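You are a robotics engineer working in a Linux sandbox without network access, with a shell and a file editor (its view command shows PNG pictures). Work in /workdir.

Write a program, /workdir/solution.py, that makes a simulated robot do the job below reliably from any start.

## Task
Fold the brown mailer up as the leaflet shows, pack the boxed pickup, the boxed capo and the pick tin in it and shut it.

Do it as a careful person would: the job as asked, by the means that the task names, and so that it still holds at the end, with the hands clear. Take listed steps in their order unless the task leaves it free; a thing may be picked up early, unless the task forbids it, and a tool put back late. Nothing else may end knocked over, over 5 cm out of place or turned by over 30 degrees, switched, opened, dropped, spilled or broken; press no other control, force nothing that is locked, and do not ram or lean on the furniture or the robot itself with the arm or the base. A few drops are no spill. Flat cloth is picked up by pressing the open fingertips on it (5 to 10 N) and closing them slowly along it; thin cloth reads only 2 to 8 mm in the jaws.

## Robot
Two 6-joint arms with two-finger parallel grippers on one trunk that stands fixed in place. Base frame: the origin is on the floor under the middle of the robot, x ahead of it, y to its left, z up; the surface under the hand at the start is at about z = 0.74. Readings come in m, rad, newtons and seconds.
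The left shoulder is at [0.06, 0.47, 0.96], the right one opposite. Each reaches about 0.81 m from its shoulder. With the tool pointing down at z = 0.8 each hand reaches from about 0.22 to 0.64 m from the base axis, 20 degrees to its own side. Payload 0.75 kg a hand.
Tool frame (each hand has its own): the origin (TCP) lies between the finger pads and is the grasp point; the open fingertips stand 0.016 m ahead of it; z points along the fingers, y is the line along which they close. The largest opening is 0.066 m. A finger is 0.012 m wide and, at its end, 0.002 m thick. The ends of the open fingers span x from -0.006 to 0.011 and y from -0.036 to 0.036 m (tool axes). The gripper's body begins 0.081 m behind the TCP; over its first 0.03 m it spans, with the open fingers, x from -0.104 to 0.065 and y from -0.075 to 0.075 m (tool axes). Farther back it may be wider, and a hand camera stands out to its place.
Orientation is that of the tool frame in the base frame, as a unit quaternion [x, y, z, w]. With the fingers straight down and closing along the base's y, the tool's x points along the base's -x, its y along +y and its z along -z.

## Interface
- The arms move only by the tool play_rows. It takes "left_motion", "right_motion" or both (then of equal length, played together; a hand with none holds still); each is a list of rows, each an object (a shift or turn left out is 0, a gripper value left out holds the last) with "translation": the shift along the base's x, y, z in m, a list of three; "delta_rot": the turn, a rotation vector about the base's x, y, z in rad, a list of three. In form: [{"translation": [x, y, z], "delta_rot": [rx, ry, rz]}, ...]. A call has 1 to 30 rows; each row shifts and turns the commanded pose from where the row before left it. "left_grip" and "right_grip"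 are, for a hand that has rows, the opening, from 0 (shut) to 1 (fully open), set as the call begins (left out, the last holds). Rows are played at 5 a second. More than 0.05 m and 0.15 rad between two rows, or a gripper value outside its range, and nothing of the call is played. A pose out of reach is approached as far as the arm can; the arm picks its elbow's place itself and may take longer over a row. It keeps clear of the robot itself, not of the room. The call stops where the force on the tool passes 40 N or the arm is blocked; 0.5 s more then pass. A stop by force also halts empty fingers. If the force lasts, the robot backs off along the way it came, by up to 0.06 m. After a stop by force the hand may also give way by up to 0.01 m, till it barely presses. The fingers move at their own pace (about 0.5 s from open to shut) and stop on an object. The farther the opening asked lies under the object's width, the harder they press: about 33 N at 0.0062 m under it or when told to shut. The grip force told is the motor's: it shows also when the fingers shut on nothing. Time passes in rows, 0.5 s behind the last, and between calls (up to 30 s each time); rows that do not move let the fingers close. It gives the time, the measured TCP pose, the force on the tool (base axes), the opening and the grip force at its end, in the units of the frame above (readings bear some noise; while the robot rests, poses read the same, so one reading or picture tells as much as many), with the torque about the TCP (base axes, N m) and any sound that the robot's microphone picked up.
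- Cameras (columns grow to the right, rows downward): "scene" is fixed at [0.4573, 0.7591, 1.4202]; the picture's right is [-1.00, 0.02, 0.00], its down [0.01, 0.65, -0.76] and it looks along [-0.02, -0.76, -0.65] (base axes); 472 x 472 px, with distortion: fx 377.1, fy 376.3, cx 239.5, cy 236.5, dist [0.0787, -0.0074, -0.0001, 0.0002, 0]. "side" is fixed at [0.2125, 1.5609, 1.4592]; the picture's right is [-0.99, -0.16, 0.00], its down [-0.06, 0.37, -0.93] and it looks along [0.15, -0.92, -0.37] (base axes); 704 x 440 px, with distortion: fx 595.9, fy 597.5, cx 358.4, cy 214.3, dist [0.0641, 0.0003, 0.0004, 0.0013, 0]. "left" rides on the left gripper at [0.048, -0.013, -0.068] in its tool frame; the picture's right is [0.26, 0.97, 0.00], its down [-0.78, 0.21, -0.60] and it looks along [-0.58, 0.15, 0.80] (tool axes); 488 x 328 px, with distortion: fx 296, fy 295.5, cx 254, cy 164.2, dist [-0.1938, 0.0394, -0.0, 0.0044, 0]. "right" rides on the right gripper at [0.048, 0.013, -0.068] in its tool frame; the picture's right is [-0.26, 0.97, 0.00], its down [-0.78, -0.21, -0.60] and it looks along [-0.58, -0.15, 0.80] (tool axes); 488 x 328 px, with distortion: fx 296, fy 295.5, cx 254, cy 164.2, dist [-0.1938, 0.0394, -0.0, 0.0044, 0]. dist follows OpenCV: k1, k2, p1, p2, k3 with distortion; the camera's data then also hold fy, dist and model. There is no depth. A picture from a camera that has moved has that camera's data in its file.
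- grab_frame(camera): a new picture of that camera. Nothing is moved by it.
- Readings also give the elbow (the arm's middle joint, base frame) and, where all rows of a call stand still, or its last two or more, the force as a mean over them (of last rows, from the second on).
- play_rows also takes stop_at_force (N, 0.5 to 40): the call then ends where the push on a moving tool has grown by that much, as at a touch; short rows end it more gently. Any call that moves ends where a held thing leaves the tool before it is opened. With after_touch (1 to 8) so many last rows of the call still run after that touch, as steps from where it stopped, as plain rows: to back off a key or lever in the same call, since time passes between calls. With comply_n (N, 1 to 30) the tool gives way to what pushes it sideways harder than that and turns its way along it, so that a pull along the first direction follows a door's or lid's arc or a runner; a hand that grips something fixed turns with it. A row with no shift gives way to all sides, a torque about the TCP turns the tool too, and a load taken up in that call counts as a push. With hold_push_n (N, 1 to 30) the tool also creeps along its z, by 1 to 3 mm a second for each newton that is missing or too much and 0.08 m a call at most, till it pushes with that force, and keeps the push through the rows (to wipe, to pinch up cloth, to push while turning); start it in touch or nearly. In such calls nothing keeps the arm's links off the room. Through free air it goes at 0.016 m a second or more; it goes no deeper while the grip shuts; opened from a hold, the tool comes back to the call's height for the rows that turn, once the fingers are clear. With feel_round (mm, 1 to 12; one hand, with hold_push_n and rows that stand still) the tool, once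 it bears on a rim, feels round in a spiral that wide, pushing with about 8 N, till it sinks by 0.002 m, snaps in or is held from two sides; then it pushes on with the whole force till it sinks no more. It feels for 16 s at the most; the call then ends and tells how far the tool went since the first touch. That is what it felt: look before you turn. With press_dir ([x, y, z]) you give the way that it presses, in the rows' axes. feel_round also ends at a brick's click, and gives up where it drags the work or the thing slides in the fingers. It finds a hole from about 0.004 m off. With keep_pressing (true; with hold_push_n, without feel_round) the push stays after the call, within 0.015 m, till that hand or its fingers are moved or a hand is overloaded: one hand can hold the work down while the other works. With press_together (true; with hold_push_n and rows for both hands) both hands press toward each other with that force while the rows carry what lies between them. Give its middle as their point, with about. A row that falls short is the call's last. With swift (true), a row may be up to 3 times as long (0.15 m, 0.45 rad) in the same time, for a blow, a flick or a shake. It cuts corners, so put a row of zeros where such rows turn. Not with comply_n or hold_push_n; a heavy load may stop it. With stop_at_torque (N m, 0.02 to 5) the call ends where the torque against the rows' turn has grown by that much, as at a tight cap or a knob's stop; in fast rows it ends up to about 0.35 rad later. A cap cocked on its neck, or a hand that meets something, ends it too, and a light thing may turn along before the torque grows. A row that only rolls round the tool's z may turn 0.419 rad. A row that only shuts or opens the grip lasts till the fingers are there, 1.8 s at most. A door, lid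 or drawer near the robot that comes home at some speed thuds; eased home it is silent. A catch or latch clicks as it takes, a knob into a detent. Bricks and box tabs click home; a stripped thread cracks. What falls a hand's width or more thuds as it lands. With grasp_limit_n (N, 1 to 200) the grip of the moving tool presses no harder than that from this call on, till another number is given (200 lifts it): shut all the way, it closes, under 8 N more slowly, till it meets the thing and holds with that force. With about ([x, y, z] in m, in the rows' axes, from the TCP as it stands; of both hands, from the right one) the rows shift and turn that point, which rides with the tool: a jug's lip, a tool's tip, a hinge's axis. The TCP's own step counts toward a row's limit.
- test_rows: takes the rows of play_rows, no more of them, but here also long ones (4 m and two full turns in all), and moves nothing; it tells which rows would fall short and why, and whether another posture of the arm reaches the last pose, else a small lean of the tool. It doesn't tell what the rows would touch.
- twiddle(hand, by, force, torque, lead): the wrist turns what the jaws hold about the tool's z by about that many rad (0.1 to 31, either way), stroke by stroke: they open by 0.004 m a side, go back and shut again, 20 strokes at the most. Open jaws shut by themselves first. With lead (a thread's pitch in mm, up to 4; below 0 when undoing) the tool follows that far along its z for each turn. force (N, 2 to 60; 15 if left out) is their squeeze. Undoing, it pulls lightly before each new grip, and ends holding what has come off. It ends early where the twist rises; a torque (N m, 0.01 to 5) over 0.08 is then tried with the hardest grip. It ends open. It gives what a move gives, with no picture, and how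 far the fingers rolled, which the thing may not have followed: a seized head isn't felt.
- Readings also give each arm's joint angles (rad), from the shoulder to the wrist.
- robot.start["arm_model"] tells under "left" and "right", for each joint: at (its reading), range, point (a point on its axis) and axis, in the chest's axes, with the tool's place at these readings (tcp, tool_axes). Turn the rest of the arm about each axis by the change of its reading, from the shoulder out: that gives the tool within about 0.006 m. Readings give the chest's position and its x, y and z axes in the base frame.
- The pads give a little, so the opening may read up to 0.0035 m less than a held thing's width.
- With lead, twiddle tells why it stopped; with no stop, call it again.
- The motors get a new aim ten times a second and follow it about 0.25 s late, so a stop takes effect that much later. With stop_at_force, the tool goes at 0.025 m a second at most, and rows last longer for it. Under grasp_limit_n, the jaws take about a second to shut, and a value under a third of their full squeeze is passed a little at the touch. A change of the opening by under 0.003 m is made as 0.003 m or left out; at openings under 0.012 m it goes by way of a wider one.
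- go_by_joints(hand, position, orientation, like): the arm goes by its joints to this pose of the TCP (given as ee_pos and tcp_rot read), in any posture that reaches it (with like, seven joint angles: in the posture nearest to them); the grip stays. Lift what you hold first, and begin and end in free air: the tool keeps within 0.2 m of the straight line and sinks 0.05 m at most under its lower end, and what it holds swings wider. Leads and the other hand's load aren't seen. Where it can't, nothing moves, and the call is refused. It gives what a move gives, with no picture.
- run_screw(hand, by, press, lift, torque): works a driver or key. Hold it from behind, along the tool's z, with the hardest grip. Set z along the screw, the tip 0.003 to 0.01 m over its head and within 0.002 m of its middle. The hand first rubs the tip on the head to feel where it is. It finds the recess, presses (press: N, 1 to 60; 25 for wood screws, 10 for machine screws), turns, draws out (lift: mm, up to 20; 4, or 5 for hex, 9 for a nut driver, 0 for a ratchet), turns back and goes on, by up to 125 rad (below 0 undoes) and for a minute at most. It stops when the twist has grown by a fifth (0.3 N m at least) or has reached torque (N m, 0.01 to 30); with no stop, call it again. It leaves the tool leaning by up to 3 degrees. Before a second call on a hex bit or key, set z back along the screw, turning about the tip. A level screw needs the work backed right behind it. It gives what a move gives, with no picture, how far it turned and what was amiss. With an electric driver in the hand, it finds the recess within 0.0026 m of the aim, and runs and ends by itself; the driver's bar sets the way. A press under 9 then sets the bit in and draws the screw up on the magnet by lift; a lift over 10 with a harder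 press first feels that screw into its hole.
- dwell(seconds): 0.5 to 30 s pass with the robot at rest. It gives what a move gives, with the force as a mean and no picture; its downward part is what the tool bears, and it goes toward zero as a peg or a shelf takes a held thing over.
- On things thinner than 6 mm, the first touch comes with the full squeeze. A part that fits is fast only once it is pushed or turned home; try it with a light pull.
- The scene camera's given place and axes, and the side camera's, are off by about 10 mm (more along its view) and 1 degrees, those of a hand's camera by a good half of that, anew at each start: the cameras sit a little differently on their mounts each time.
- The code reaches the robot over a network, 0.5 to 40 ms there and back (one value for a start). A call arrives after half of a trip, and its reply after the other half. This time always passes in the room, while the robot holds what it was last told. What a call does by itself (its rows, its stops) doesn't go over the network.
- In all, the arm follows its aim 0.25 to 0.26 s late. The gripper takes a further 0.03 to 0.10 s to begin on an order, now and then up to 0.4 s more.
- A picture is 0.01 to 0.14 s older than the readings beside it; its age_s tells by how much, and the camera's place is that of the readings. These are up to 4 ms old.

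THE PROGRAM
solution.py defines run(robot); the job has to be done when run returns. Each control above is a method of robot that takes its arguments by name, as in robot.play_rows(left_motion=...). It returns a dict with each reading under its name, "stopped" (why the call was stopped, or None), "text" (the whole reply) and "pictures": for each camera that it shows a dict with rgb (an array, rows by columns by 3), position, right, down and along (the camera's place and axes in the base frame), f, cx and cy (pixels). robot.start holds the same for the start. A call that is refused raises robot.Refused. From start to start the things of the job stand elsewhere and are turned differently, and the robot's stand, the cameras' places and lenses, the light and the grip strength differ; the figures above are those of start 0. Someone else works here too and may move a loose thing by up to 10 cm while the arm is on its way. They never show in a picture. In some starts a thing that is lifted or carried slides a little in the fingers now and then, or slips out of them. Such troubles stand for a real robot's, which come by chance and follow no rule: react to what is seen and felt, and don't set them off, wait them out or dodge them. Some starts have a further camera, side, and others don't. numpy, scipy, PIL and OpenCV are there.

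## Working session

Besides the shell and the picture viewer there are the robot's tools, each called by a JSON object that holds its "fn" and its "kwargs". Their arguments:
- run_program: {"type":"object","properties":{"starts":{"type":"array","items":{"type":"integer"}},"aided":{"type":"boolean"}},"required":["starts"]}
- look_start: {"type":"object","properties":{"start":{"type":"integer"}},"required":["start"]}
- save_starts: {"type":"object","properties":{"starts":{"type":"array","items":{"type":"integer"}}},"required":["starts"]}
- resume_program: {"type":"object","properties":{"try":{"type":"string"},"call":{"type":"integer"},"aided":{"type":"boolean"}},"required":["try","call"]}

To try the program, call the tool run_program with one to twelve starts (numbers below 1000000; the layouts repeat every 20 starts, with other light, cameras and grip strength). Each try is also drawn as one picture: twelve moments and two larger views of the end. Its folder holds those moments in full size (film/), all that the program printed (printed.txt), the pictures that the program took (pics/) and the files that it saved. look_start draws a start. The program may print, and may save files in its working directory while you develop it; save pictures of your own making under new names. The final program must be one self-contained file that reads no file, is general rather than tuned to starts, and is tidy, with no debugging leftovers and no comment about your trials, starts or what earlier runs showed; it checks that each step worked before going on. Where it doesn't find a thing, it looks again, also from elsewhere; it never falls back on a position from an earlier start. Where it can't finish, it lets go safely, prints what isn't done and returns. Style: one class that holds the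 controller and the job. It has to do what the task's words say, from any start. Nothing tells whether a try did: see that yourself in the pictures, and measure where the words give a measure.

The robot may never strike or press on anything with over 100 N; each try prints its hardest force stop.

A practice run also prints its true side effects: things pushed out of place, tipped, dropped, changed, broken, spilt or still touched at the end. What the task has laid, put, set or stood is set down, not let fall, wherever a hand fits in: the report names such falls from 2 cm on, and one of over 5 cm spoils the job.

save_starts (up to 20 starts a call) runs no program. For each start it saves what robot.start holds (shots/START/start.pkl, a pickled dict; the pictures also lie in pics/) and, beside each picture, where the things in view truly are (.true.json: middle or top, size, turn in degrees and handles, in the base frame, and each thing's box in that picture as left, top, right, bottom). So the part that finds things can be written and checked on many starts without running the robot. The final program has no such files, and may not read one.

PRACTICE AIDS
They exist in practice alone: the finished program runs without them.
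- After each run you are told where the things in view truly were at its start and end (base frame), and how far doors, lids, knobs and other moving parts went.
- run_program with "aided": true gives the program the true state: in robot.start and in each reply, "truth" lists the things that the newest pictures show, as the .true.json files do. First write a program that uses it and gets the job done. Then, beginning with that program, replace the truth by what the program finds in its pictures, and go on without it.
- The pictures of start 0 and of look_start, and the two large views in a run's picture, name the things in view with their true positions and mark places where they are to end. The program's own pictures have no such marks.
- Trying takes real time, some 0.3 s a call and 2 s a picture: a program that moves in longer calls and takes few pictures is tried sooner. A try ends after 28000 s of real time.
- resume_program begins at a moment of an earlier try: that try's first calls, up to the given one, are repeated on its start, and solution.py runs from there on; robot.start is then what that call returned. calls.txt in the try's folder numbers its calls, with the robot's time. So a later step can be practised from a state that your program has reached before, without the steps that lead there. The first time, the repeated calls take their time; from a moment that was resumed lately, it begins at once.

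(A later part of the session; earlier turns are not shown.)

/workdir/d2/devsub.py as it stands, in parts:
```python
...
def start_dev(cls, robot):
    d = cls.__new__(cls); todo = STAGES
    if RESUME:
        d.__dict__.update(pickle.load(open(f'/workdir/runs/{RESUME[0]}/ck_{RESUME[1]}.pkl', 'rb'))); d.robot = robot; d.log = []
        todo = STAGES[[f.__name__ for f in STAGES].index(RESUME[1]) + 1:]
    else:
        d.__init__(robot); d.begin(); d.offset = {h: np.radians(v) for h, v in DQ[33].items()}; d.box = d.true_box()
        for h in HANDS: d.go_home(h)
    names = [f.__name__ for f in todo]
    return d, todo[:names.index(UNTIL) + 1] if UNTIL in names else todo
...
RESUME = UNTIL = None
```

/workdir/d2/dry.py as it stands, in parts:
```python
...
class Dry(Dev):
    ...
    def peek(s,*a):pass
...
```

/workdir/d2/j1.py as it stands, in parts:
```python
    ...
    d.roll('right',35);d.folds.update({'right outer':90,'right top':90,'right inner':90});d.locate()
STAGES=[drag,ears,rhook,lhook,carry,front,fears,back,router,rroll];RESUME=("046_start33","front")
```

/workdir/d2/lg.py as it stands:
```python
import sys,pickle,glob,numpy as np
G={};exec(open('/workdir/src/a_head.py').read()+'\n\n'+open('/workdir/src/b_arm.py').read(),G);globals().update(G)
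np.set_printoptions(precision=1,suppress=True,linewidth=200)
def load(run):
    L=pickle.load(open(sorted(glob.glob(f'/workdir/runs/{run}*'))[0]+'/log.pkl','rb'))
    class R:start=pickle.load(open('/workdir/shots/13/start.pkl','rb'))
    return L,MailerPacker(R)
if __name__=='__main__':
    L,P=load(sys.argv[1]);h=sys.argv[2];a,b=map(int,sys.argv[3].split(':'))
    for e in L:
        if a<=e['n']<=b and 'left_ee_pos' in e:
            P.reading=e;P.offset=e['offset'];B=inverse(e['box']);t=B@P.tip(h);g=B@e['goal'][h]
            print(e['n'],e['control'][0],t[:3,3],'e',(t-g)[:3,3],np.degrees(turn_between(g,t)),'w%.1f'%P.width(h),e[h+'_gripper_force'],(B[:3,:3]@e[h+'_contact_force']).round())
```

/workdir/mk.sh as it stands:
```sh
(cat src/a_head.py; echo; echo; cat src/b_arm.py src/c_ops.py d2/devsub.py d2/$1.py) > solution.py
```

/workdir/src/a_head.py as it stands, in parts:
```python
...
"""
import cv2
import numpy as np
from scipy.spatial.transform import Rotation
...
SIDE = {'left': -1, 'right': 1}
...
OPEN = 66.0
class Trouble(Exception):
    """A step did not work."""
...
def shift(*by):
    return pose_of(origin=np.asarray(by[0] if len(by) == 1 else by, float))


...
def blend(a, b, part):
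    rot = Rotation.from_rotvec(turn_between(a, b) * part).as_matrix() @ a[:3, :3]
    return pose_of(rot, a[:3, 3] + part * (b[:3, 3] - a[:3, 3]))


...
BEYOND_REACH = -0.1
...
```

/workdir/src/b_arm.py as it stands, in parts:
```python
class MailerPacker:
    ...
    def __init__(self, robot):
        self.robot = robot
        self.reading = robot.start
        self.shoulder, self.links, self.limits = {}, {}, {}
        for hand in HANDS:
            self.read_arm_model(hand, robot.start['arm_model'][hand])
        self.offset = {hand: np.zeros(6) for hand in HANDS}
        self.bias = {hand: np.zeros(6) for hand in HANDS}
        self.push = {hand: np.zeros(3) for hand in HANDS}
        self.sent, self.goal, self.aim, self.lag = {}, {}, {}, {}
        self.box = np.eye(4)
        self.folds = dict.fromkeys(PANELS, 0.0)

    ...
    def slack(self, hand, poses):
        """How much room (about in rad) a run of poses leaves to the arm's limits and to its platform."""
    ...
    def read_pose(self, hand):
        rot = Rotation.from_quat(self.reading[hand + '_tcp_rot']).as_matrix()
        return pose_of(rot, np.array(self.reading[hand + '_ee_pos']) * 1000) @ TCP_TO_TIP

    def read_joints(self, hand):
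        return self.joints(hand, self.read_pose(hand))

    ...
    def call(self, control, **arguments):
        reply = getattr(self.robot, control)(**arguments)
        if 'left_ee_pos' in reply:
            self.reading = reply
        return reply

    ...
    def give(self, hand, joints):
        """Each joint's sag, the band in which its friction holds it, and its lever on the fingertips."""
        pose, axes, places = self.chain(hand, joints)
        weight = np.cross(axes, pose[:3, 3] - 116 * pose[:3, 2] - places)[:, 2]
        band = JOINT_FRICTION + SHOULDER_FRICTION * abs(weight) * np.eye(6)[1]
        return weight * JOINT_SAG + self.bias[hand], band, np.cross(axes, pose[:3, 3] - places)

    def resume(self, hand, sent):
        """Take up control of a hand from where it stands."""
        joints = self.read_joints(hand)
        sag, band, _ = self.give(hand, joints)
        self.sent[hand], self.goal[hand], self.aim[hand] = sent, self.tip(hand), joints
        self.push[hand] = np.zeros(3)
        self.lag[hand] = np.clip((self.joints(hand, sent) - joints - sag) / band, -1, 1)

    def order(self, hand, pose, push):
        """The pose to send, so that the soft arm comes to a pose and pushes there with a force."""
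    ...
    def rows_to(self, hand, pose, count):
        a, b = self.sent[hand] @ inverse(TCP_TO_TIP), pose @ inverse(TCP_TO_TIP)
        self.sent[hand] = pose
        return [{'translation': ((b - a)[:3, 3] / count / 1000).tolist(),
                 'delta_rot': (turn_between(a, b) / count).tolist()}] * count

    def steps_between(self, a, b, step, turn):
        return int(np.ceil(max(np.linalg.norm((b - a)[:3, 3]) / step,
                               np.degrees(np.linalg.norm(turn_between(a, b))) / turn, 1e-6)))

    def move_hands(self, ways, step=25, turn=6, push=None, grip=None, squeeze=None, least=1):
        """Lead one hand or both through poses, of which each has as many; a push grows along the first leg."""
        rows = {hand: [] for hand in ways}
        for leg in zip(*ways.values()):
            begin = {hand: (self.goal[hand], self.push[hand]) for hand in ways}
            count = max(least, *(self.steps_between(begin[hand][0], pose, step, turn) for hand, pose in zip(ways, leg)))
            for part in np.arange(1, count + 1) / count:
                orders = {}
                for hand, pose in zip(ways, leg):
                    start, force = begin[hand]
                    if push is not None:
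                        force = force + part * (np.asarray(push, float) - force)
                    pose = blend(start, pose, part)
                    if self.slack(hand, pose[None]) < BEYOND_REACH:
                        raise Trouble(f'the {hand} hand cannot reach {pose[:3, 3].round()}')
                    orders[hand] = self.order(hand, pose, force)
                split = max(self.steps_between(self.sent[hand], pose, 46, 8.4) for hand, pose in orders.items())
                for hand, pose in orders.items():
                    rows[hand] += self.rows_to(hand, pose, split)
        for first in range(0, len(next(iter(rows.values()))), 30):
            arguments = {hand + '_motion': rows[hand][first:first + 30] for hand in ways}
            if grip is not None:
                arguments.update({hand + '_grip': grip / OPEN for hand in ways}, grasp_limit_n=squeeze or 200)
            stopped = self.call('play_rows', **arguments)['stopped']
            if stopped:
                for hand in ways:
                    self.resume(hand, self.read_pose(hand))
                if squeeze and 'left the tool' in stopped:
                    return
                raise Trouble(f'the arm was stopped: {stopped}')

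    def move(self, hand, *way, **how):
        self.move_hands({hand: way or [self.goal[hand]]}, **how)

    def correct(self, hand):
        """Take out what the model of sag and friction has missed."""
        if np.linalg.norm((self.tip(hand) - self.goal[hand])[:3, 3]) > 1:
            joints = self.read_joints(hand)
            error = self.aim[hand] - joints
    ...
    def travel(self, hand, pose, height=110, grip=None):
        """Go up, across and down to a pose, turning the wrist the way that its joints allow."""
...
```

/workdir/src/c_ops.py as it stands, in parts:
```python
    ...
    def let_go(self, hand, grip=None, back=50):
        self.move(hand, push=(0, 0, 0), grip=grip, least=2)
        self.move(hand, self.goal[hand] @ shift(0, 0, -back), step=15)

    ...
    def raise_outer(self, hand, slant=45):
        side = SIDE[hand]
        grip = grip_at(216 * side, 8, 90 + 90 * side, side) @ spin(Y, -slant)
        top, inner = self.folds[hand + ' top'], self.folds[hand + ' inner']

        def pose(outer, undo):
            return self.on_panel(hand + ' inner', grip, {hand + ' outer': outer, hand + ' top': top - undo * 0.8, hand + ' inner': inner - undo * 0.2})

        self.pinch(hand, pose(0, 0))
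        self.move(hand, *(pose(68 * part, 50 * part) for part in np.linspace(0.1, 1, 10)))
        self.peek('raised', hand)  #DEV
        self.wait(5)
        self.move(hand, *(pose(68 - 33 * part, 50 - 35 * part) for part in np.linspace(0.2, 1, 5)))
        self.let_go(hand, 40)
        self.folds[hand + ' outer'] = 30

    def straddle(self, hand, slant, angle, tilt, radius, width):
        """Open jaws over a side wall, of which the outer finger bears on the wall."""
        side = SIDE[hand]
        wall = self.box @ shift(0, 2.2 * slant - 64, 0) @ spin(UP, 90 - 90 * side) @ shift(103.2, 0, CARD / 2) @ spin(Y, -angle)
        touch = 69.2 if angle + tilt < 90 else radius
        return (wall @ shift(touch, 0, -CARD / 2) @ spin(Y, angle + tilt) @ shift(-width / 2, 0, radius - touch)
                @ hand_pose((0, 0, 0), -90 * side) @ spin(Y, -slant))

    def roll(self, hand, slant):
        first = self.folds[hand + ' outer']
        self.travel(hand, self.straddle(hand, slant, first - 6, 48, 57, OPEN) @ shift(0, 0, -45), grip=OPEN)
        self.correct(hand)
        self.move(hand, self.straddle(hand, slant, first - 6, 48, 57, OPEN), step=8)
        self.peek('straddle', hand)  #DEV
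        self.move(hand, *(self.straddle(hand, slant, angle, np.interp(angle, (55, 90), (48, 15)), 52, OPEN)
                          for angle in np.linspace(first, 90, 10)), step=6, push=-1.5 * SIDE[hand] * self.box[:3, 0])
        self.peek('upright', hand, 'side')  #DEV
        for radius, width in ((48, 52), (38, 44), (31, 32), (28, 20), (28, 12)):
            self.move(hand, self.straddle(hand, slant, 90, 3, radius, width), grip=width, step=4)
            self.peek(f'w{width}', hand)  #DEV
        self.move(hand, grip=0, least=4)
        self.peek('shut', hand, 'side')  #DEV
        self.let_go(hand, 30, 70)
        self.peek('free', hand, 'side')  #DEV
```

{"fn": "resume_program", "kwargs": {"try": "046_start33", "call": 310, "aided": true}}

```text
start 33: the program ran to its end; ended at 575 s after 91 calls; force stops 0; side effects: order box left back ear is still touched; order box right inner is still touched; picture: runs/049_start33/film.png
truly, at the start (base frame, m): brown mailer middle [0.318, 0.037, 0.741], turned -68.0 degrees; boxed pickup middle [0.357, -0.29, 0.76], turned -87.0 degrees; brown mailer inside top [0.321, 0.038, 0.743], turned -68.0 degrees; boxed capo middle [0.511, -0.283, 0.758], turned -87.0 degrees; pick tin middle [0.434, -0.286, 0.757], turned -87.0 degrees; brown mailer back wall middle [0.407, 0.073, 0.741], turned to -0.0 degrees (shut 90.0, open 0.0); brown mailer front wall middle [0.229, 0.001, 0.741], turned to 0.0 degrees (shut 90.0, open 0.0); brown mailer right outer wall middle [0.369, -0.091, 0.741], turned to 0.0 degrees (shut 90.0, open 0.0); brown mailer right back ear middle [0.453, -0.046, 0.741], turned to 0.0 degrees (shut 90.0, open 0.0); brown mailer left back ear middle [0.358, 0.19,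 0.741], turned to 0.0 degrees (shut 90.0, open 0.0); brown mailer left outer wall middle [0.266, 0.165, 0.741], turned to 0.0 degrees (shut 90.0, open 0.0); brown mailer lid middle [0.495, 0.108, 0.741], turned to -0.0 degrees (shut 90.0, open 0.0); brown mailer right wall top middle [0.383, -0.126, 0.741], turned to 0.0 degrees (shut 90.0, open 0.0); brown mailer right front ear middle [0.277, -0.117, 0.741], turned to -0.0 degrees (shut 90.0, open 0.0); red goods board middle [0.432, -0.287, 0.744], turned -87.0 degrees; brown mailer left front ear middle [0.182, 0.12, 0.741], turned to -0.0 degrees (shut 90.0, open 0.0)
truly, at the end (base frame, m): brown mailer middle [0.384, 0.163, 0.741], turned -56.0 degrees; boxed pickup middle [0.357, -0.29, 0.76], turned -87.0 degrees; brown mailer inside top [0.387, 0.165, 0.743], turned -56.0 degrees; boxed capo middle [0.511, -0.283, 0.758], turned -87.0 degrees; pick tin middle [0.434, -0.286, 0.757], turned -87.0 degrees; brown mailer left back ear middle [0.355, 0.263, 0.774], turned to 93.2 degrees (shut 90.0, open 0.0); brown mailer right inner wall middle [0.448, 0.068, 0.809], turned to 18.2 degrees (shut 90.0, open 0.0); brown mailer left outer wall middle [0.306, 0.277, 0.742], turned to 0.8 degrees (shut 90.0, open 0.0); brown mailer right wall top middle [0.467, 0.04, 0.793], turned to 92.1 degrees (shut 90.0, open 0.0); brown mailer right front ear middle [0.41, 0.061, 0.776], turned to 91.5 degrees (shut 90.0, open 0.0); brown mailer left inner wall middle [0.29, 0.299, 0.783], turned to 10.7 degrees (shut 90.0, open 0.0); brown mailer right outer wall middle [0.455, 0.058, 0.766], turned to 46.0 degrees (shut 90.0, open 0.0); brown mailer left wall top middle [0.286, 0.305, 0.746], turned to 90.0 degrees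 (shut 90.0, open 0.0); brown mailer right lid wing middle [0.498, 0.098, 0.871], turned to 0.1 degrees (shut 90.0, open 0.0); brown mailer left front ear middle [0.255, 0.229, 0.774], turned to -13.1 degrees (shut 90.0, open 0.0); brown mailer left lid wing middle [0.365, 0.293, 0.871], turned to 0.0 degrees (shut 90.0, open 0.0)
truly, parts that move: brown mailer back wall turns from 90 (shut) to 0 (open) degrees: -0 at the start, -0 to 88.4 on the way, 88.4 at the end; brown mailer front wall turns from 90 (shut) to 0 (open) degrees: 0 at the start, 0 to 81 on the way, 81 at the end; brown mailer right outer wall turns from 90 (shut) to 0 (open) degrees: 0 at the start, 0 to 80.9 on the way, 46 at the end; brown mailer right back ear turns from 90 (shut) to 0 (open) degrees: 0 at the start, 0 to 128.5 on the way, 90.3 at the end; brown mailer left back ear turns from 90 (shut) to 0 (open) degrees: 0 at the start, 0 to 93.2 on the way, 93.2 at the end; brown mailer left outer wall turns from 90 (shut) to 0 (open) degrees: 0 at the start, 0 to 1.5 on the way, 0.8 at the end; brown mailer lid turns from 90 (shut) to 0 (open) degrees: -0 at the start, -0.8 to -0 on the way, -0.5 at the end; brown mailer right wall top turns from 90 (shut) to 0 (open) degrees: 0 at the start, 0 to 107.1 on the way, 92.1 at the end
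315 at: box[ 0.  0. -0.] tilt6 
321 pinch: box[-1. -0. -0.] tilt6  w1.8 e[-0.  2. -3.]
323 up: box[-1. -5.  1.] B=67
327 at: box[-1. -6. -0.] B=34
333 pinch: box[ 0. -0. -0.] RFE=-11 w1.8 e[ 2. -1. -7.]
335 top: box[3. 4. 1.] tilt1 RFE=145 w2.4 e[ 5.  6. -3.]
340 free: box[ 2. -0. -0.] F=81 RFE=86 w24.8 e[ 1. -3. -4.]
343 at: box[ 1. -0. -1.] 
348 fears: box[-4.  0. -1.] tilt16 B=30
CHECK fears 349 t=516 [396. 161. -53.] B=30 F=81 RBE=92 LBE=91 RT=90 RFE=86 LFE=-13 LI=11 LT=90 RI=12
355 pinch: box[ 1. -1.  0.] tilt16  w1.8 e[-1. -0. -2.]
359 back: box[-1. -3.  1.] B=88
CHECK back 360 t=527 [393. 160. -52.] B=88 F=81 RBE=92 LBE=89 RT=90 RFE=86 LFE=-13 LI=11 LT=90 RI=12
366 pinch: box[ 0.  0. -0.]  w1.8 e[-1.  1. -3.]
368 raised: box[-1. -0. -0.] tilt1 RO=55 RT=60 RI=6 w1.8 e[12.  1. -5.]
373 at: box[-2.  0. -0.] RO=29 RT=80 RI=11
CHECK router 374 t=550 [392. 162. -52.] B=88 F=81 RO=29 RBE=92 LBE=90 RT=80 RFE=85 LFE=-13 LI=11 LT=90 RI=11
379 straddle: box[1. 3. 2.] RT=107 RFE=87 RI=13 w66.0 e[7. 2. 2.]
382 upright: box[ 2. 10.  5.] RO=70 RBE=127 LBE=87 RT=73 RFE=144 RI=39 w66.0 e[21.  9.  4.]
384 w52: box[ 1. 12.  6.] RO=78 RBE=92 RT=81 RFE=155 RI=26 w55.0 e[13. 12. 20.]
386 w44: box[ 2. 14.  7.] RT=75 RI=33 w49.6 e[10. 16. 31.]
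388 w32: box[ 2. 15.  7.]  w42.0 e[ 8. 18. 39.]
390 w20: box[ 2. 15.  7.] RT=89 RI=16 w21.6 e[ 9. 19. 45.]
392 w12: box[ 2. 15.  7.] RT=90 RFE=134 RI=14 w14.4 e[ 7. 19. 46.]
395 shut: box[ 2. 15.  7.] RT=95 RFE=92 RI=6 w0.0 e[ 8. 19. 47.]
399 free: box[-6. -6. -4.] RO=46 RBE=90 LBE=93 RT=92 RI=18 w30.0 e[-0.  0. -1.]
400 at: box[-6. -6. -4.] 
CHECK rroll 401 t=575 [384. 163. -56.] B=88 F=81 RO=46 RBE=90 LBE=93 RT=92 RFE=92 LFE=-13 LI=11 LT=90 RI=18
```

```bash
cd /workdir; python3 d2/sheet.py 049; python3 d2/sheet.py 049 373,379,381,382,384,394,395,398,399 .42
```

```text
[('315 at', 'sc'), ('321 pinch', 'le'), ('323 up', 'si'), ('327 at', 'sc'), ('333 pinch', 'ri'), ('335 top', 'ri'), ('340 free', 'ri'), ('343 at', 'sc'), ('347 fears', 'sc'), ('348 fears', 'si'), ('355 pinch', 'le'), ('358 back', 'sc'), ('359 back', 'si'), ('366 pinch', 'ri'), ('368 raised', 'ri'), ('373 at', 'sc'), ('379 straddle', 'ri'), ('381 upright', 'ri'), ('382 upright', 'si'), ('384 w52', 'ri'), ('386 w44', 'ri'), ('388 w32', 'ri'), ('390 w20', 'ri'), ('392 w12', 'ri'), ('394 shut', 'ri'), ('395 shut', 'si'), ('398 free', 'ri'), ('399 free', 'si'), ('400 at', 'sc')]
```

View /workdir/tmp/a.png

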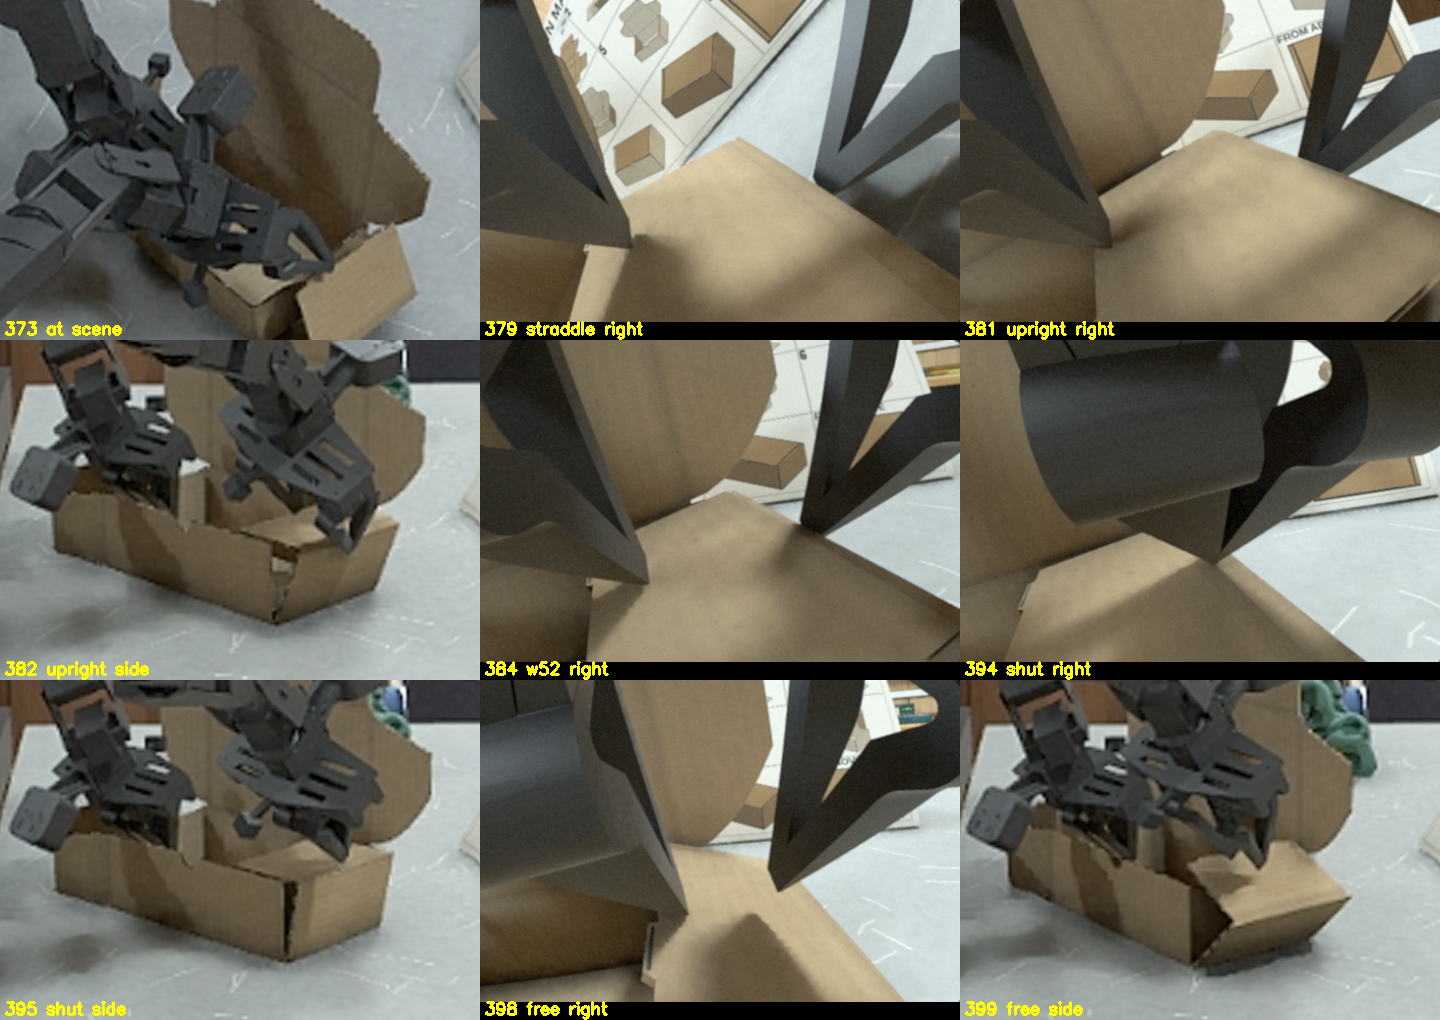

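```bash
cd /workdir; python3 - <<'E'
s=open('src/c_ops.py').read()
a=s.index("    def roll(self")
s=s[:a]+'''    def roll(self, hand, slant):
        first = self.folds[hand + ' outer']
        entry = self.straddle(hand, slant, first - 6, 55, 58, OPEN)
        self.travel(hand, entry @ shift(0, 0, -45), grip=OPEN)
        self.correct(hand)
        self.move(hand, entry, step=8)
        self.peek('straddle', hand)  #DEV
        self.move(hand, *(self.straddle(hand, slant, angle, np.interp(angle, (55, 90), (55, 42)), 55, OPEN)
                          for angle in np.linspace(first, 90, 10)), step=6, push=-2 * SIDE[hand] * self.box[:3, 0])
        self.peek('upright', hand, 'side')  #DEV
        for tilt, radius, width in ((22, 55, OPEN), (10, 55, 56), (3, 48, 48), (3, 38, 42), (3, 31, 32), (3, 28, 20), (3, 28, 12)):
            self.move(hand, self.straddle(hand, slant, 90, tilt, radius, width), grip=width, step=4, turn=4)
            self.peek(f'w{width}', hand)  #DEV
        self.move(hand, grip=0, least=4)
        self.peek('shut', hand, 'side')  #DEV
        self.let_go(hand, 30, 70)
        self.peek('free', hand, 'side')  #DEV
'''
s=s.replace("pose(68 * part, 50 * part)","pose(80 * part, 55 * part)").replace("pose(68 - 33 * part, 50 - 35 * part)","pose(80 - 38 * part, 55 - 35 * part)").replace("' outer'] = 30","' outer'] = 38")
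open('src/c_ops.py','w').write(s)
s=open('d2/j1.py').read()
s=s.replace('RESUME=("046_start33","front")','RESUME=None and ("049_start33","back")')
open('d2/j1.py','w').write(s)
E
cat > go.sh <<'E'
# dry-run from the start, then build with RESUME on
j=${J:-j1}
sed -i 's/RESUME=(/RESUME=None and (/' d2/$j.py; sh mk.sh $j; python3 d2/dry.py -v "$@"; sed -i 's/RESUME=None and /RESUME=/' d2/$j.py; sh mk.sh $j
E
sh go.sh router rroll
```

```text
router:36 raise_outer r  (5, 'rail', 'rail') rail:F=5 f+:RI=0 f-:RI=0
rroll:38 roll~ r  (32, 'rail', 'rail') f+:RI=9
rroll:38 roll r  (30, 'rail', 'rail') f-:RO=0 f-:RT=0 f+:RI=0 f-:RI=0 f-:RBE=1 f-:RFE=0 cam:F=4 f+:RFE=0 f+:RBE=0 cam:RFE=6
calls 326
```

```bash
cd /workdir; sed -i 's/pose(80 \* part, 55 \* part)/pose(78 * part, 62 * part)/; s/pose(80 - 38 \* part, 55 - 35 \* part)/pose(78 - 36 * part, 62 - 37 * part)/' src/c_ops.py; sh go.sh router
```

```text
router:36 raise_outer r  (22, 'rail', 'rail') rail:F=5 f+:RI=0 f-:RI=0
calls 326
```

{"fn": "resume_program", "kwargs": {"try": "049_start33", "call": 360, "aided": true}}

```text
start 33: the program ran to its end; ended at 569 s after 35 calls; force stops 0; side effects: order box left back ear is still touched; order box right side is still touched; order box right inner is still touched; picture: runs/050_start33/film.png
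truly, at the start (base frame, m): brown mailer middle [0.318, 0.037, 0.741], turned -68.0 degrees; boxed pickup middle [0.357, -0.29, 0.76], turned -87.0 degrees; brown mailer inside top [0.321, 0.038, 0.743], turned -68.0 degrees; boxed capo middle [0.511, -0.283, 0.758], turned -87.0 degrees; pick tin middle [0.434, -0.286, 0.757], turned -87.0 degrees; brown mailer back wall middle [0.407, 0.073, 0.741], turned to -0.0 degrees (shut 90.0, open 0.0); brown mailer front wall middle [0.229, 0.001, 0.741], turned to 0.0 degrees (shut 90.0, open 0.0); brown mailer right outer wall middle [0.369, -0.091, 0.741], turned to 0.0 degrees (shut 90.0, open 0.0); brown mailer right back ear middle [0.453, -0.046, 0.741], turned to 0.0 degrees (shut 90.0, open 0.0); brown mailer left back ear middle [0.358, 0.19, 0.741], turned to 0.0 degrees (shut 90.0, open 0.0); brown mailer left outer wall middle [0.266, 0.165, 0.741], turned to 0.0 degrees (shut 90.0, open 0.0); brown mailer lid middle [0.495, 0.108, 0.741], turned to -0.0 degrees (shut 90.0, open 0.0); brown mailer right wall top middle [0.383, -0.126, 0.741], turned to 0.0 degrees (shut 90.0, open 0.0); brown mailer right front ear middle [0.277, -0.117, 0.741], turned to -0.0 degrees (shut 90.0, open 0.0); red goods board middle [0.432, -0.287, 0.744], turned -87.0 degrees; brown mailer left front ear middle [0.182, 0.12, 0.741], turned to -0.0 degrees (shut 90.0, open 0.0)
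truly, at the end (base frame, m): brown mailer middle [0.391, 0.165, 0.741], turned -52.0 degrees; boxed pickup middle [0.357, -0.29, 0.76], turned -87.0 degrees; brown mailer inside top [0.394, 0.168, 0.743], turned -52.0 degrees; boxed capo middle [0.511, -0.283, 0.758], turned -87.0 degrees; pick tin middle [0.434, -0.286, 0.757], turned -87.0 degrees; brown mailer right inner wall middle [0.44, 0.103, 0.782], turned to 69.1 degrees (shut 90.0, open 0.0); brown mailer right outer wall middle [0.455, 0.084, 0.776], turned to 89.6 degrees (shut 90.0, open 0.0); brown mailer left back ear middle [0.355, 0.264, 0.774], turned to 91.0 degrees (shut 90.0, open 0.0); brown mailer right wall top middle [0.453, 0.087, 0.811], turned to 81.6 degrees (shut 90.0, open 0.0); brown mailer right front ear middle [0.422, 0.064, 0.778], turned to 91.4 degrees (shut 90.0, open 0.0); brown mailer left outer wall middle [0.305, 0.274, 0.742], turned to 0.8 degrees (shut 90.0, open 0.0); brown mailer left inner wall middle [0.288, 0.295, 0.783], turned to 10.7 degrees (shut 90.0, open 0.0); brown mailer left wall top middle [0.284, 0.301, 0.746], turned to 90.0 degrees (shut 90.0, open 0.0); brown mailer left front ear middle [0.256, 0.22, 0.774], turned to -13.1 degrees (shut 90.0, open 0.0); brown mailer right lid wing middle [0.51, 0.11, 0.871], turned to 0.1 degrees (shut 90.0, open 0.0); brown mailer back wall middle [0.439, 0.203, 0.776], turned to 91.1 degrees (shut 90.0, open 0.0)
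truly, parts that move: brown mailer back wall turns from 90 (shut) to 0 (open) degrees: -0 at the start, -0 to 91.2 on the way, 91.1 at the end; brown mailer front wall turns from 90 (shut) to 0 (open) degrees: 0 at the start, 0 to 81 on the way, 81 at the end; brown mailer right outer wall turns from 90 (shut) to 0 (open) degrees: 0 at the start, 0 to 89.8 on the way, 89.6 at the end; brown mailer right back ear turns from 90 (shut) to 0 (open) degrees: 0 at the start, 0 to 92 on the way, 92 at the end; brown mailer left back ear turns from 90 (shut) to 0 (open) degrees: 0 at the start, 0 to 91 on the way, 91 at the end; brown mailer left outer wall turns from 90 (shut) to 0 (open) degrees: 0 at the start, 0 to 1 on the way, 0.8 at the end; brown mailer lid turns from 90 (shut) to 0 (open) degrees: -0 at the start, -0.8 to -0 on the way, -0.5 at the end; brown mailer right wall top turns from 90 (shut) to 0 (open) degrees: 0 at the start, 0 to 100 on the way, 81.6 at the end
366 pinch: box[ 0.  0. -0.]  w1.8 e[-1.  0. -4.]
368 raised: box[-1.  1. -0.] tilt1 RO=67 RT=49 RI=4 w1.8 e[11.  2. -5.]
373 at: box[-3. -0. -0.] B=90 RO=36 RT=73 RI=10
CHECK router 374 t=550 [391. 162. -52.] B=90 F=81 RO=36 RBE=92 LBE=90 RT=73 RFE=86 LFE=-13 LI=11 LT=90 RI=10
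379 straddle: box[ 0.  0. -0.] RO=34 RT=100 RI=12 w66.0 e[ 2. -1. -4.]
382 upright: box[-0.  1. -0.] tilt1 RO=87 RT=80 RFE=94 w66.0 e[ 3. -1. -5.]
384 w66.0: box[-1.  1. -0.] RI=16 w66.0 e[ 2. -1. -4.]
386 w56: box[-2.  1. -0.] RT=76 RI=28 w56.0 e[-1.  1.  2.]
388 w48: box[-2.  1. -0.] RT=72 RI=45 w48.8 e[-3.  3.  7.]
390 w42: box[-2.  2. -0.] RT=79 RFE=92 RI=58 w42.2 e[-3.  1.  2.]
TROUBLE 391 the arm was stopped: stopped in row 3 (right hand): the held thing left the tool; the commanded pose is now the measured one ['rroll', 'roll', 'move', 'move_hands']
395 end: box[-2.  2. -0.] RT=82 RI=69 w1.8 e[-7. -7. -7.] w31.2 e[0. 0. 0.]
```

```bash
cd /workdir; python3 d2/sheet.py 050 379,381,386,388,390,393,395,392 .36
```

```text
(no output)
```

View /workdir/tmp/a.png

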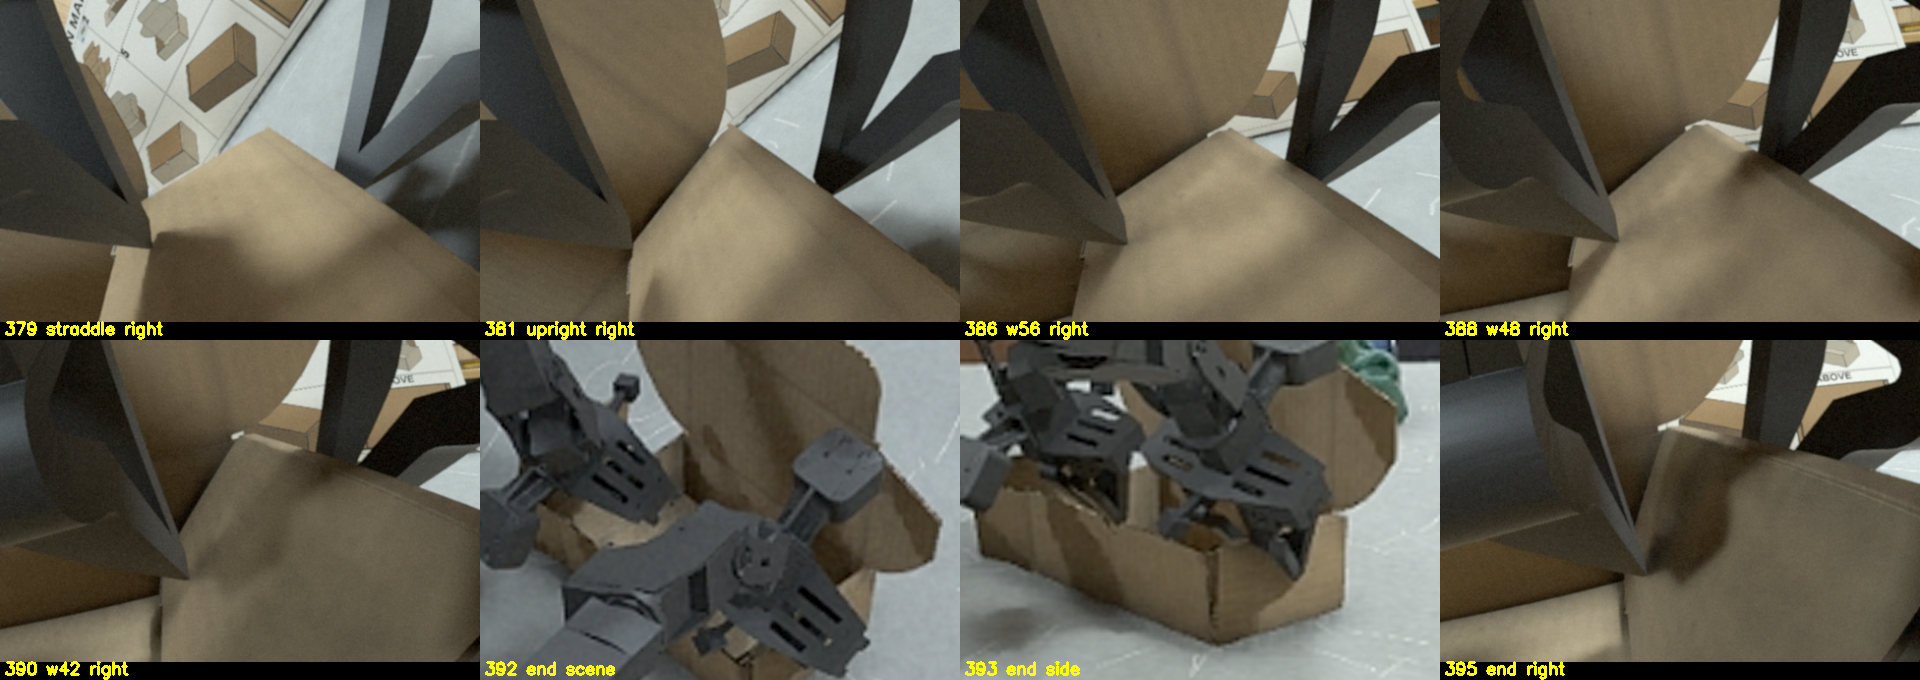

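```bash
cd /workdir; python3 - <<'E'
s=open('src/b_arm.py').read()
a=s.index("    def move_hands(");b=s.index("    def move(self")
s=s[:a]+'''    def move_hands(self, ways, step=25, turn=6, push=None, grip=None, squeeze=None, least=1):
        """Lead one hand or both through poses, of which each has as many; a push grows along the first leg."""
        plan = [{hand: (self.goal[hand], self.push[hand]) for hand in ways}]
        for leg in zip(*ways.values()):
            begin = plan[-1]
            count = max(least, *(self.steps_between(begin[hand][0], pose, step, turn) for hand, pose in zip(ways, leg)))
            for part in np.arange(1, count + 1) / count:
                plan.append({})
                for hand, pose in zip(ways, leg):
                    start, force = begin[hand]
                    pose = blend(start, pose, part)
                    if self.slack(hand, pose[None]) < BEYOND_REACH:
                        raise Trouble(f'the {hand} hand cannot reach {pose[:3, 3].round()}')
                    plan[-1][hand] = pose, force if push is None else force + part * (np.asarray(push, float) - force)
        jaws = {} if grip is None else {'grasp_limit_n': squeeze or 200, **{hand + '_grip': grip / OPEN for hand in ways}}
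        self.play(plan[1:], jaws)

    def play(self, plan, jaws, tries=4):
        """Play a list of poses and pushes. Card that only brushes past the jaws does not end it."""
        rows, places = {hand: [] for hand in plan[0]}, []
        for place, targets in enumerate(plan):
            orders = {hand: self.order(hand, *target) for hand, target in targets.items()}
            split = max(self.steps_between(self.sent[hand], pose, 46, 8.4) for hand, pose in orders.items())
            places += [place] * split
            for hand, pose in orders.items():
                rows[hand] += self.rows_to(hand, pose, split)
        for first in range(0, len(places), 30):
            motions = {hand + '_motion': rows[hand][first:first + 30] for hand in rows}
            stopped = self.call('play_rows', **motions, **jaws)['stopped']
            if stopped:
                for hand in rows:
                    self.resume(hand, self.read_pose(hand))
                row = re.search(r'row (\\d+).*left the tool', stopped)
                if not row or not tries or self.pinching & set(rows):
                    raise Trouble(f'the arm was stopped: {stopped}')
                return self.play(plan[places[min(first + int(row[1]), len(places)) - 1]:], jaws, tries - 1)

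'''+s[b:]
s=s.replace("        self.box = np.eye(4)\n","        self.pinching = set()\n        self.box = np.eye(4)\n")
open('src/b_arm.py','w').write(s)
s=open('src/a_head.py').read()
s=s.replace("import cv2\n","import re\n\nimport cv2\n");open('src/a_head.py','w').write(s)
s=open('src/c_ops.py').read()
s=s.replace("""        self.move(hand, push=(0, 0, 0), grip=grip, least=2)
""","""        self.pinching.discard(hand)
        self.move(hand, push=(0, 0, 0), grip=grip, least=2)
""").replace("""        self.move(hand, grip=0, least=4)
        self.peek('pinch'""","""        self.move(hand, grip=0, least=4)
        self.pinching.add(hand)
        self.peek('pinch'""")
open('src/c_ops.py','w').write(s)
s=open('d2/devsub.py').read()
s=s.replace("d = cls.__new__(cls); todo","d = cls.__new__(cls); d.pinching = set(); todo");open('d2/devsub.py','w').write(s)
s=open('d2/j1.py').read()
s=s.replace('("049_start33","back")','("050_start33","router")');open('d2/j1.py','w').write(s)
E
sh go.sh rroll
```

```text
rroll:38 roll r  (30, 'rail', 'rail') f-:RO=0 f-:RT=0 f+:RI=0 f-:RI=0 f-:RBE=1 f-:RFE=0 cam:F=4 f+:RFE=0 f+:RBE=0 cam:RFE=6
calls 326
```

{"fn": "resume_program", "kwargs": {"try": "050_start33", "call": 374, "aided": true}}

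```text
start 33: the program ran to its end; ended at 577 s after 32 calls; force stops 0; side effects: order box left back ear is still touched; picture: runs/051_start33/film.png
truly, at the start (base frame, m): brown mailer middle [0.318, 0.037, 0.741], turned -68.0 degrees; boxed pickup middle [0.357, -0.29, 0.76], turned -87.0 degrees; brown mailer inside top [0.321, 0.038, 0.743], turned -68.0 degrees; boxed capo middle [0.511, -0.283, 0.758], turned -87.0 degrees; pick tin middle [0.434, -0.286, 0.757], turned -87.0 degrees; brown mailer back wall middle [0.407, 0.073, 0.741], turned to -0.0 degrees (shut 90.0, open 0.0); brown mailer front wall middle [0.229, 0.001, 0.741], turned to 0.0 degrees (shut 90.0, open 0.0); brown mailer right outer wall middle [0.369, -0.091, 0.741], turned to 0.0 degrees (shut 90.0, open 0.0); brown mailer right back ear middle [0.453, -0.046, 0.741], turned to 0.0 degrees (shut 90.0, open 0.0); brown mailer left back ear middle [0.358, 0.19, 0.741], turned to 0.0 degrees (shut 90.0, open 0.0); brown mailer left outer wall middle [0.266, 0.165, 0.741], turned to 0.0 degrees (shut 90.0, open 0.0); brown mailer lid middle [0.495, 0.108, 0.741], turned to -0.0 degrees (shut 90.0, open 0.0); brown mailer right wall top middle [0.383, -0.126, 0.741], turned to 0.0 degrees (shut 90.0, open 0.0); brown mailer right front ear middle [0.277, -0.117, 0.741], turned to -0.0 degrees (shut 90.0, open 0.0); red goods board middle [0.432, -0.287, 0.744], turned -87.0 degrees; brown mailer left front ear middle [0.182, 0.12, 0.741], turned to -0.0 degrees (shut 90.0, open 0.0)
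truly, at the end (base frame, m): brown mailer middle [0.392, 0.167, 0.742], turned -51.0 degrees; boxed pickup middle [0.357, -0.29, 0.76], turned -87.0 degrees; brown mailer inside top [0.395, 0.169, 0.743], turned -51.0 degrees; boxed capo middle [0.511, -0.283, 0.758], turned -87.0 degrees; pick tin middle [0.434, -0.286, 0.757], turned -87.0 degrees; brown mailer left back ear middle [0.356, 0.265, 0.774], turned to 90.9 degrees (shut 90.0, open 0.0); brown mailer right wall top middle [0.455, 0.088, 0.811], turned to 82.6 degrees (shut 90.0, open 0.0); brown mailer left outer wall middle [0.305, 0.274, 0.742], turned to 0.8 degrees (shut 90.0, open 0.0); brown mailer left inner wall middle [0.288, 0.296, 0.783], turned to 10.7 degrees (shut 90.0, open 0.0); brown mailer right front ear middle [0.426, 0.065, 0.777], turned to 89.4 degrees (shut 90.0, open 0.0); brown mailer left wall top middle [0.284, 0.301, 0.746], turned to 90.0 degrees (shut 90.0, open 0.0); brown mailer right inner wall middle [0.448, 0.097, 0.778], turned to 85.3 degrees (shut 90.0, open 0.0); brown mailer right outer wall middle [0.457, 0.086, 0.776], turned to 89.1 degrees (shut 90.0, open 0.0); brown mailer left front ear middle [0.257, 0.221, 0.774], turned to -13.1 degrees (shut 90.0, open 0.0); brown mailer right lid wing middle [0.512, 0.113, 0.871], turned to 0.1 degrees (shut 90.0, open 0.0); brown mailer left lid wing middle [0.365, 0.296, 0.871], turned to 0.0 degrees (shut 90.0, open 0.0)
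truly, parts that move: brown mailer back wall turns from 90 (shut) to 0 (open) degrees: -0 at the start, -0 to 88.4 on the way, 88.4 at the end; brown mailer front wall turns from 90 (shut) to 0 (open) degrees: 0 at the start, 0 to 81 on the way, 81 at the end; brown mailer right outer wall turns from 90 (shut) to 0 (open) degrees: 0 at the start, 0 to 89.5 on the way, 89.1 at the end; brown mailer right back ear turns from 90 (shut) to 0 (open) degrees: 0 at the start, 0 to 92 on the way, 89.5 at the end; brown mailer left back ear turns from 90 (shut) to 0 (open) degrees: 0 at the start, 0 to 91.9 on the way, 90.9 at the end; brown mailer left outer wall turns from 90 (shut) to 0 (open) degrees: 0 at the start, 0 to 1.7 on the way, 0.8 at the end; brown mailer lid turns from 90 (shut) to 0 (open) degrees: -0 at the start, -0.5 to -0 on the way, -0.5 at the end; brown mailer right wall top turns from 90 (shut) to 0 (open) degrees: 0 at the start, 0 to 99.8 on the way, 82.6 at the end
379 straddle: box[ 0.  0. -0.] RO=34 RT=100 RI=12 w66.0 e[ 2. -1. -4.]
382 upright: box[0. 2. 1.] tilt2 RO=87 RT=80 RFE=92 w66.0 e[ 4. -1. -6.]
384 w66.0: box[-0.  1. -0.] tilt1 RI=17 w66.0 e[ 2. -1. -4.]
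386 w56: box[-1.  2. -0.] RT=76 RI=28 w56.0 e[0. 1. 1.]
388 w48: box[-2.  3. -0.] RT=74 RI=43 w48.8 e[-2.  3.  6.]
390 w42: box[-2.  3.  1.] RT=79 RFE=92 RI=57 w42.2 e[-2.  1.  3.]
392 w32: box[-2.  2.  1.] RI=72 w31.4 e[-3.  2.  3.]
395 w20: box[-3.  4.  1.] tilt1 RBE=90 RT=88 RI=78 w20.0 e[-4.  4.  9.]
397 w12: box[-3.  4.  1.] tilt2 RT=83 RI=85 w17.0 e[-8.  4. 11.]
400 shut: box[-3.  4.  1.] tilt2  w16.8 e[-8.  4. 12.]
404 free: box[-3.  4.  1.]  w29.6 e[-6.  7. 15.]
405 at: box[-3.  4.  1.] 
CHECK rroll 406 t=578 [392. 167. -51.] B=90 F=81 RO=89 RBE=90 LBE=91 RT=83 RFE=89 LFE=-13 LI=11 LT=90 RI=85
```

```bash
cd /workdir; python3 d2/lg.py 051 right 386:405; python3 - <<'E'
import pickle
L=pickle.load(open('/workdir/runs/051_start33/log.pkl','rb'))
for e in L:
    if e.get('stopped'):print(e['n'],e['stopped'],[k for k in e if k not in('truth',)])
E
grep -n "^39[0-9]" runs/051_start33/calls.txt | cut -c1-200; python3 d2/sheet.py 051 395,397,403,404,405 .3
```

```text
387 p [78.6 15.8 57.1] e [-2.1  2.8  6.3] [ 1.   1.4 -0.4] w48.8 2.3 [  6. -12.   7.]
389 p [81.6 13.7 43.2] e [-2.2  0.7  2.6] [ 0.3  1.1 -0.1] w42.2 1.4 [ 5. -9.  7.]
391 p [86.1 15.3 36.2] e [-2.7  2.3  2.9] [0.8 0.8 0.3] w31.4 1.9 [-0.  5.  6.]
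393 p [91.5 14.4 35. ] e [-3.2  1.4  4.9] [0.8 1.1 0.2] w19.6 1.5 [-2.  4. -0.]
394 p [90.3 16.7 39.2] e [-4.4  3.7  9.2] [ 0.8  1.2 -0.2] w20.0 2.7 [ 10. -22.   2.]
396 p [90.8 16.9 41.1] e [-7.9  3.9 11.3] [ 1.   1.7 -0.4] w17.0 29.0 [-8. 24. -8.]
398 p [91.  16.9 41.5] e [-7.7  3.9 11.7] [ 1.   1.7 -0.4] w16.8 28.5 [-7. 23. -8.]
401 p [94.6 17.8 42.2] e [-4.2  4.8 12.3] [1.3 0.5 0.3] w29.6 0.1 [-7. 21. -6.]
402 p [ 95.5 -19.7 102.2] e [-6.2  7.5 15.1] [1.9 0.7 0.3] w29.6 0.0 [-7. 18. -5.]
393 stopped in row 2 (right hand): the held thing left the tool; the commanded pose is now the measured one ['stopped', 'clock', 'left_ee_pos', 'left_tcp_rot', 'left_contact_force', 'left_wrist_torque', 'left_gripper_width', 'left_gripper_force', 'left_joint angles', 'left_elbow', 'right_ee_pos', 'right_tcp_rot', 'right_contact_force', 'right_wrist_torque', 'right_gripper_width', 'right_gripper_force', 'right_joint angles', 'right_elbow', "right joints allow a turn about the tool's z of", 'chest position', 'chest axes', 'stopped in row 2 (right hand)', 'control', 'goal', 'box', 'folds', 'n', 'offset', 'where']
390:390 567.7 s grab_frame
391:391 568.9 s play_rows
392:392 568.9 s grab_frame
393:393 570.5 s play_rows
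394:394 571.2 s play_rows
395:395 571.2 s grab_frame
396:396 572.5 s play_rows
397:397 572.5 s grab_frame
398:398 573.9 s play_rows
399:399 573.9 s grab_frame
```

View /workdir/tmp/a.png

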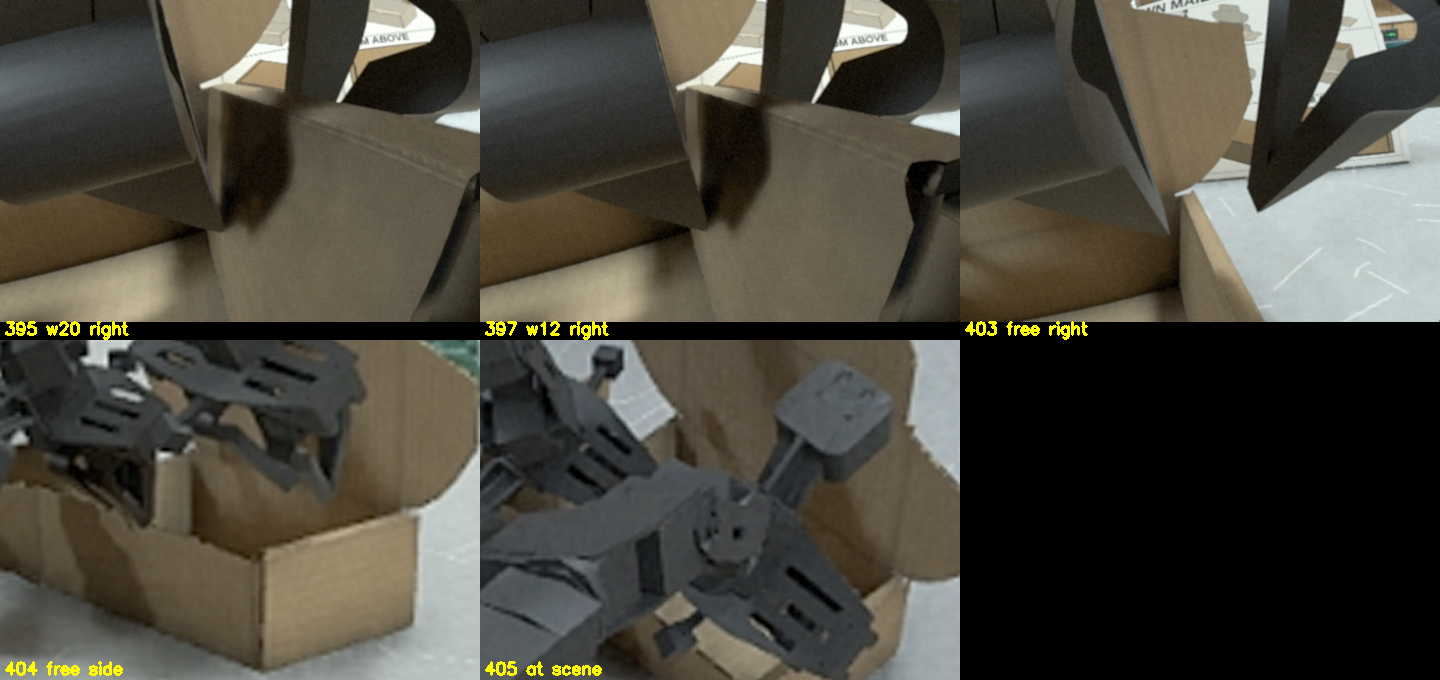

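```bash
cd /workdir; cat > tmp/e22.py <<'E'
import sys;sys.path.insert(0,'/workdir/d2')
from lg import *
L,P=load('051')
ck=pickle.load(open('/workdir/runs/051_start33/ck_rroll.pkl','rb'));P.bias=ck['bias']
for e in L:
    if e['n'] in(391,393,402):
        P.reading=e;P.offset=e['offset'];j=P.read_joints('right');sag,band,lev=P.give('right',j);B=e['box'][:3,:3]
        print(e['n'],'sag',sag@lev@B,'band',(band[:,None]*lev@B).round(1).tolist(),'bias',P.bias['right']@lev@B)
E
python3 tmp/e22.py; grep -l "left the tool\|passed its limit" runs/*/printed.txt
```

```text
391 sag [-4.6  6.4 18.7] band [[-1.9, -0.6, 0.0], [1.2, -3.3, -13.3], [0.7, -1.9, -3.0], [-0.3, -0.1, -0.1], [0.3, -0.5, -0.4], [-0.0, -0.0, 0.0]] bias [-2.1 -0.5 -3.1]
393 sag [-4.5  6.5 18.6] band [[-1.9, -0.6, 0.0], [1.1, -3.3, -13.2], [0.7, -1.9, -3.0], [-0.3, -0.1, -0.1], [0.3, -0.5, -0.4], [-0.0, -0.0, 0.0]] bias [-2.1 -0.5 -3.1]
402 sag [-4.1  5.  16.9] band [[-1.8, -0.6, 0.0], [0.7, -1.9, -11.8], [0.7, -1.9, -3.0], [-0.3, -0.1, -0.1], [0.4, -0.5, -0.4], [-0.0, -0.0, 0.0]] bias [-2.2 -0.1 -2.9]
runs/006_start33/printed.txt
runs/007_start33/printed.txt
runs/012_start33/printed.txt
runs/020_start33/printed.txt
runs/024_start33/printed.txt
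runs/025_start33/printed.txt
runs/030_start33/printed.txt
runs/031_start33/printed.txt
runs/040_start33/printed.txt
runs/041_start33/printed.txt
runs/043_start33/printed.txt
runs/044_start33/printed.txt
runs/046_start33/printed.txt
runs/050_start33/printed.txt
```

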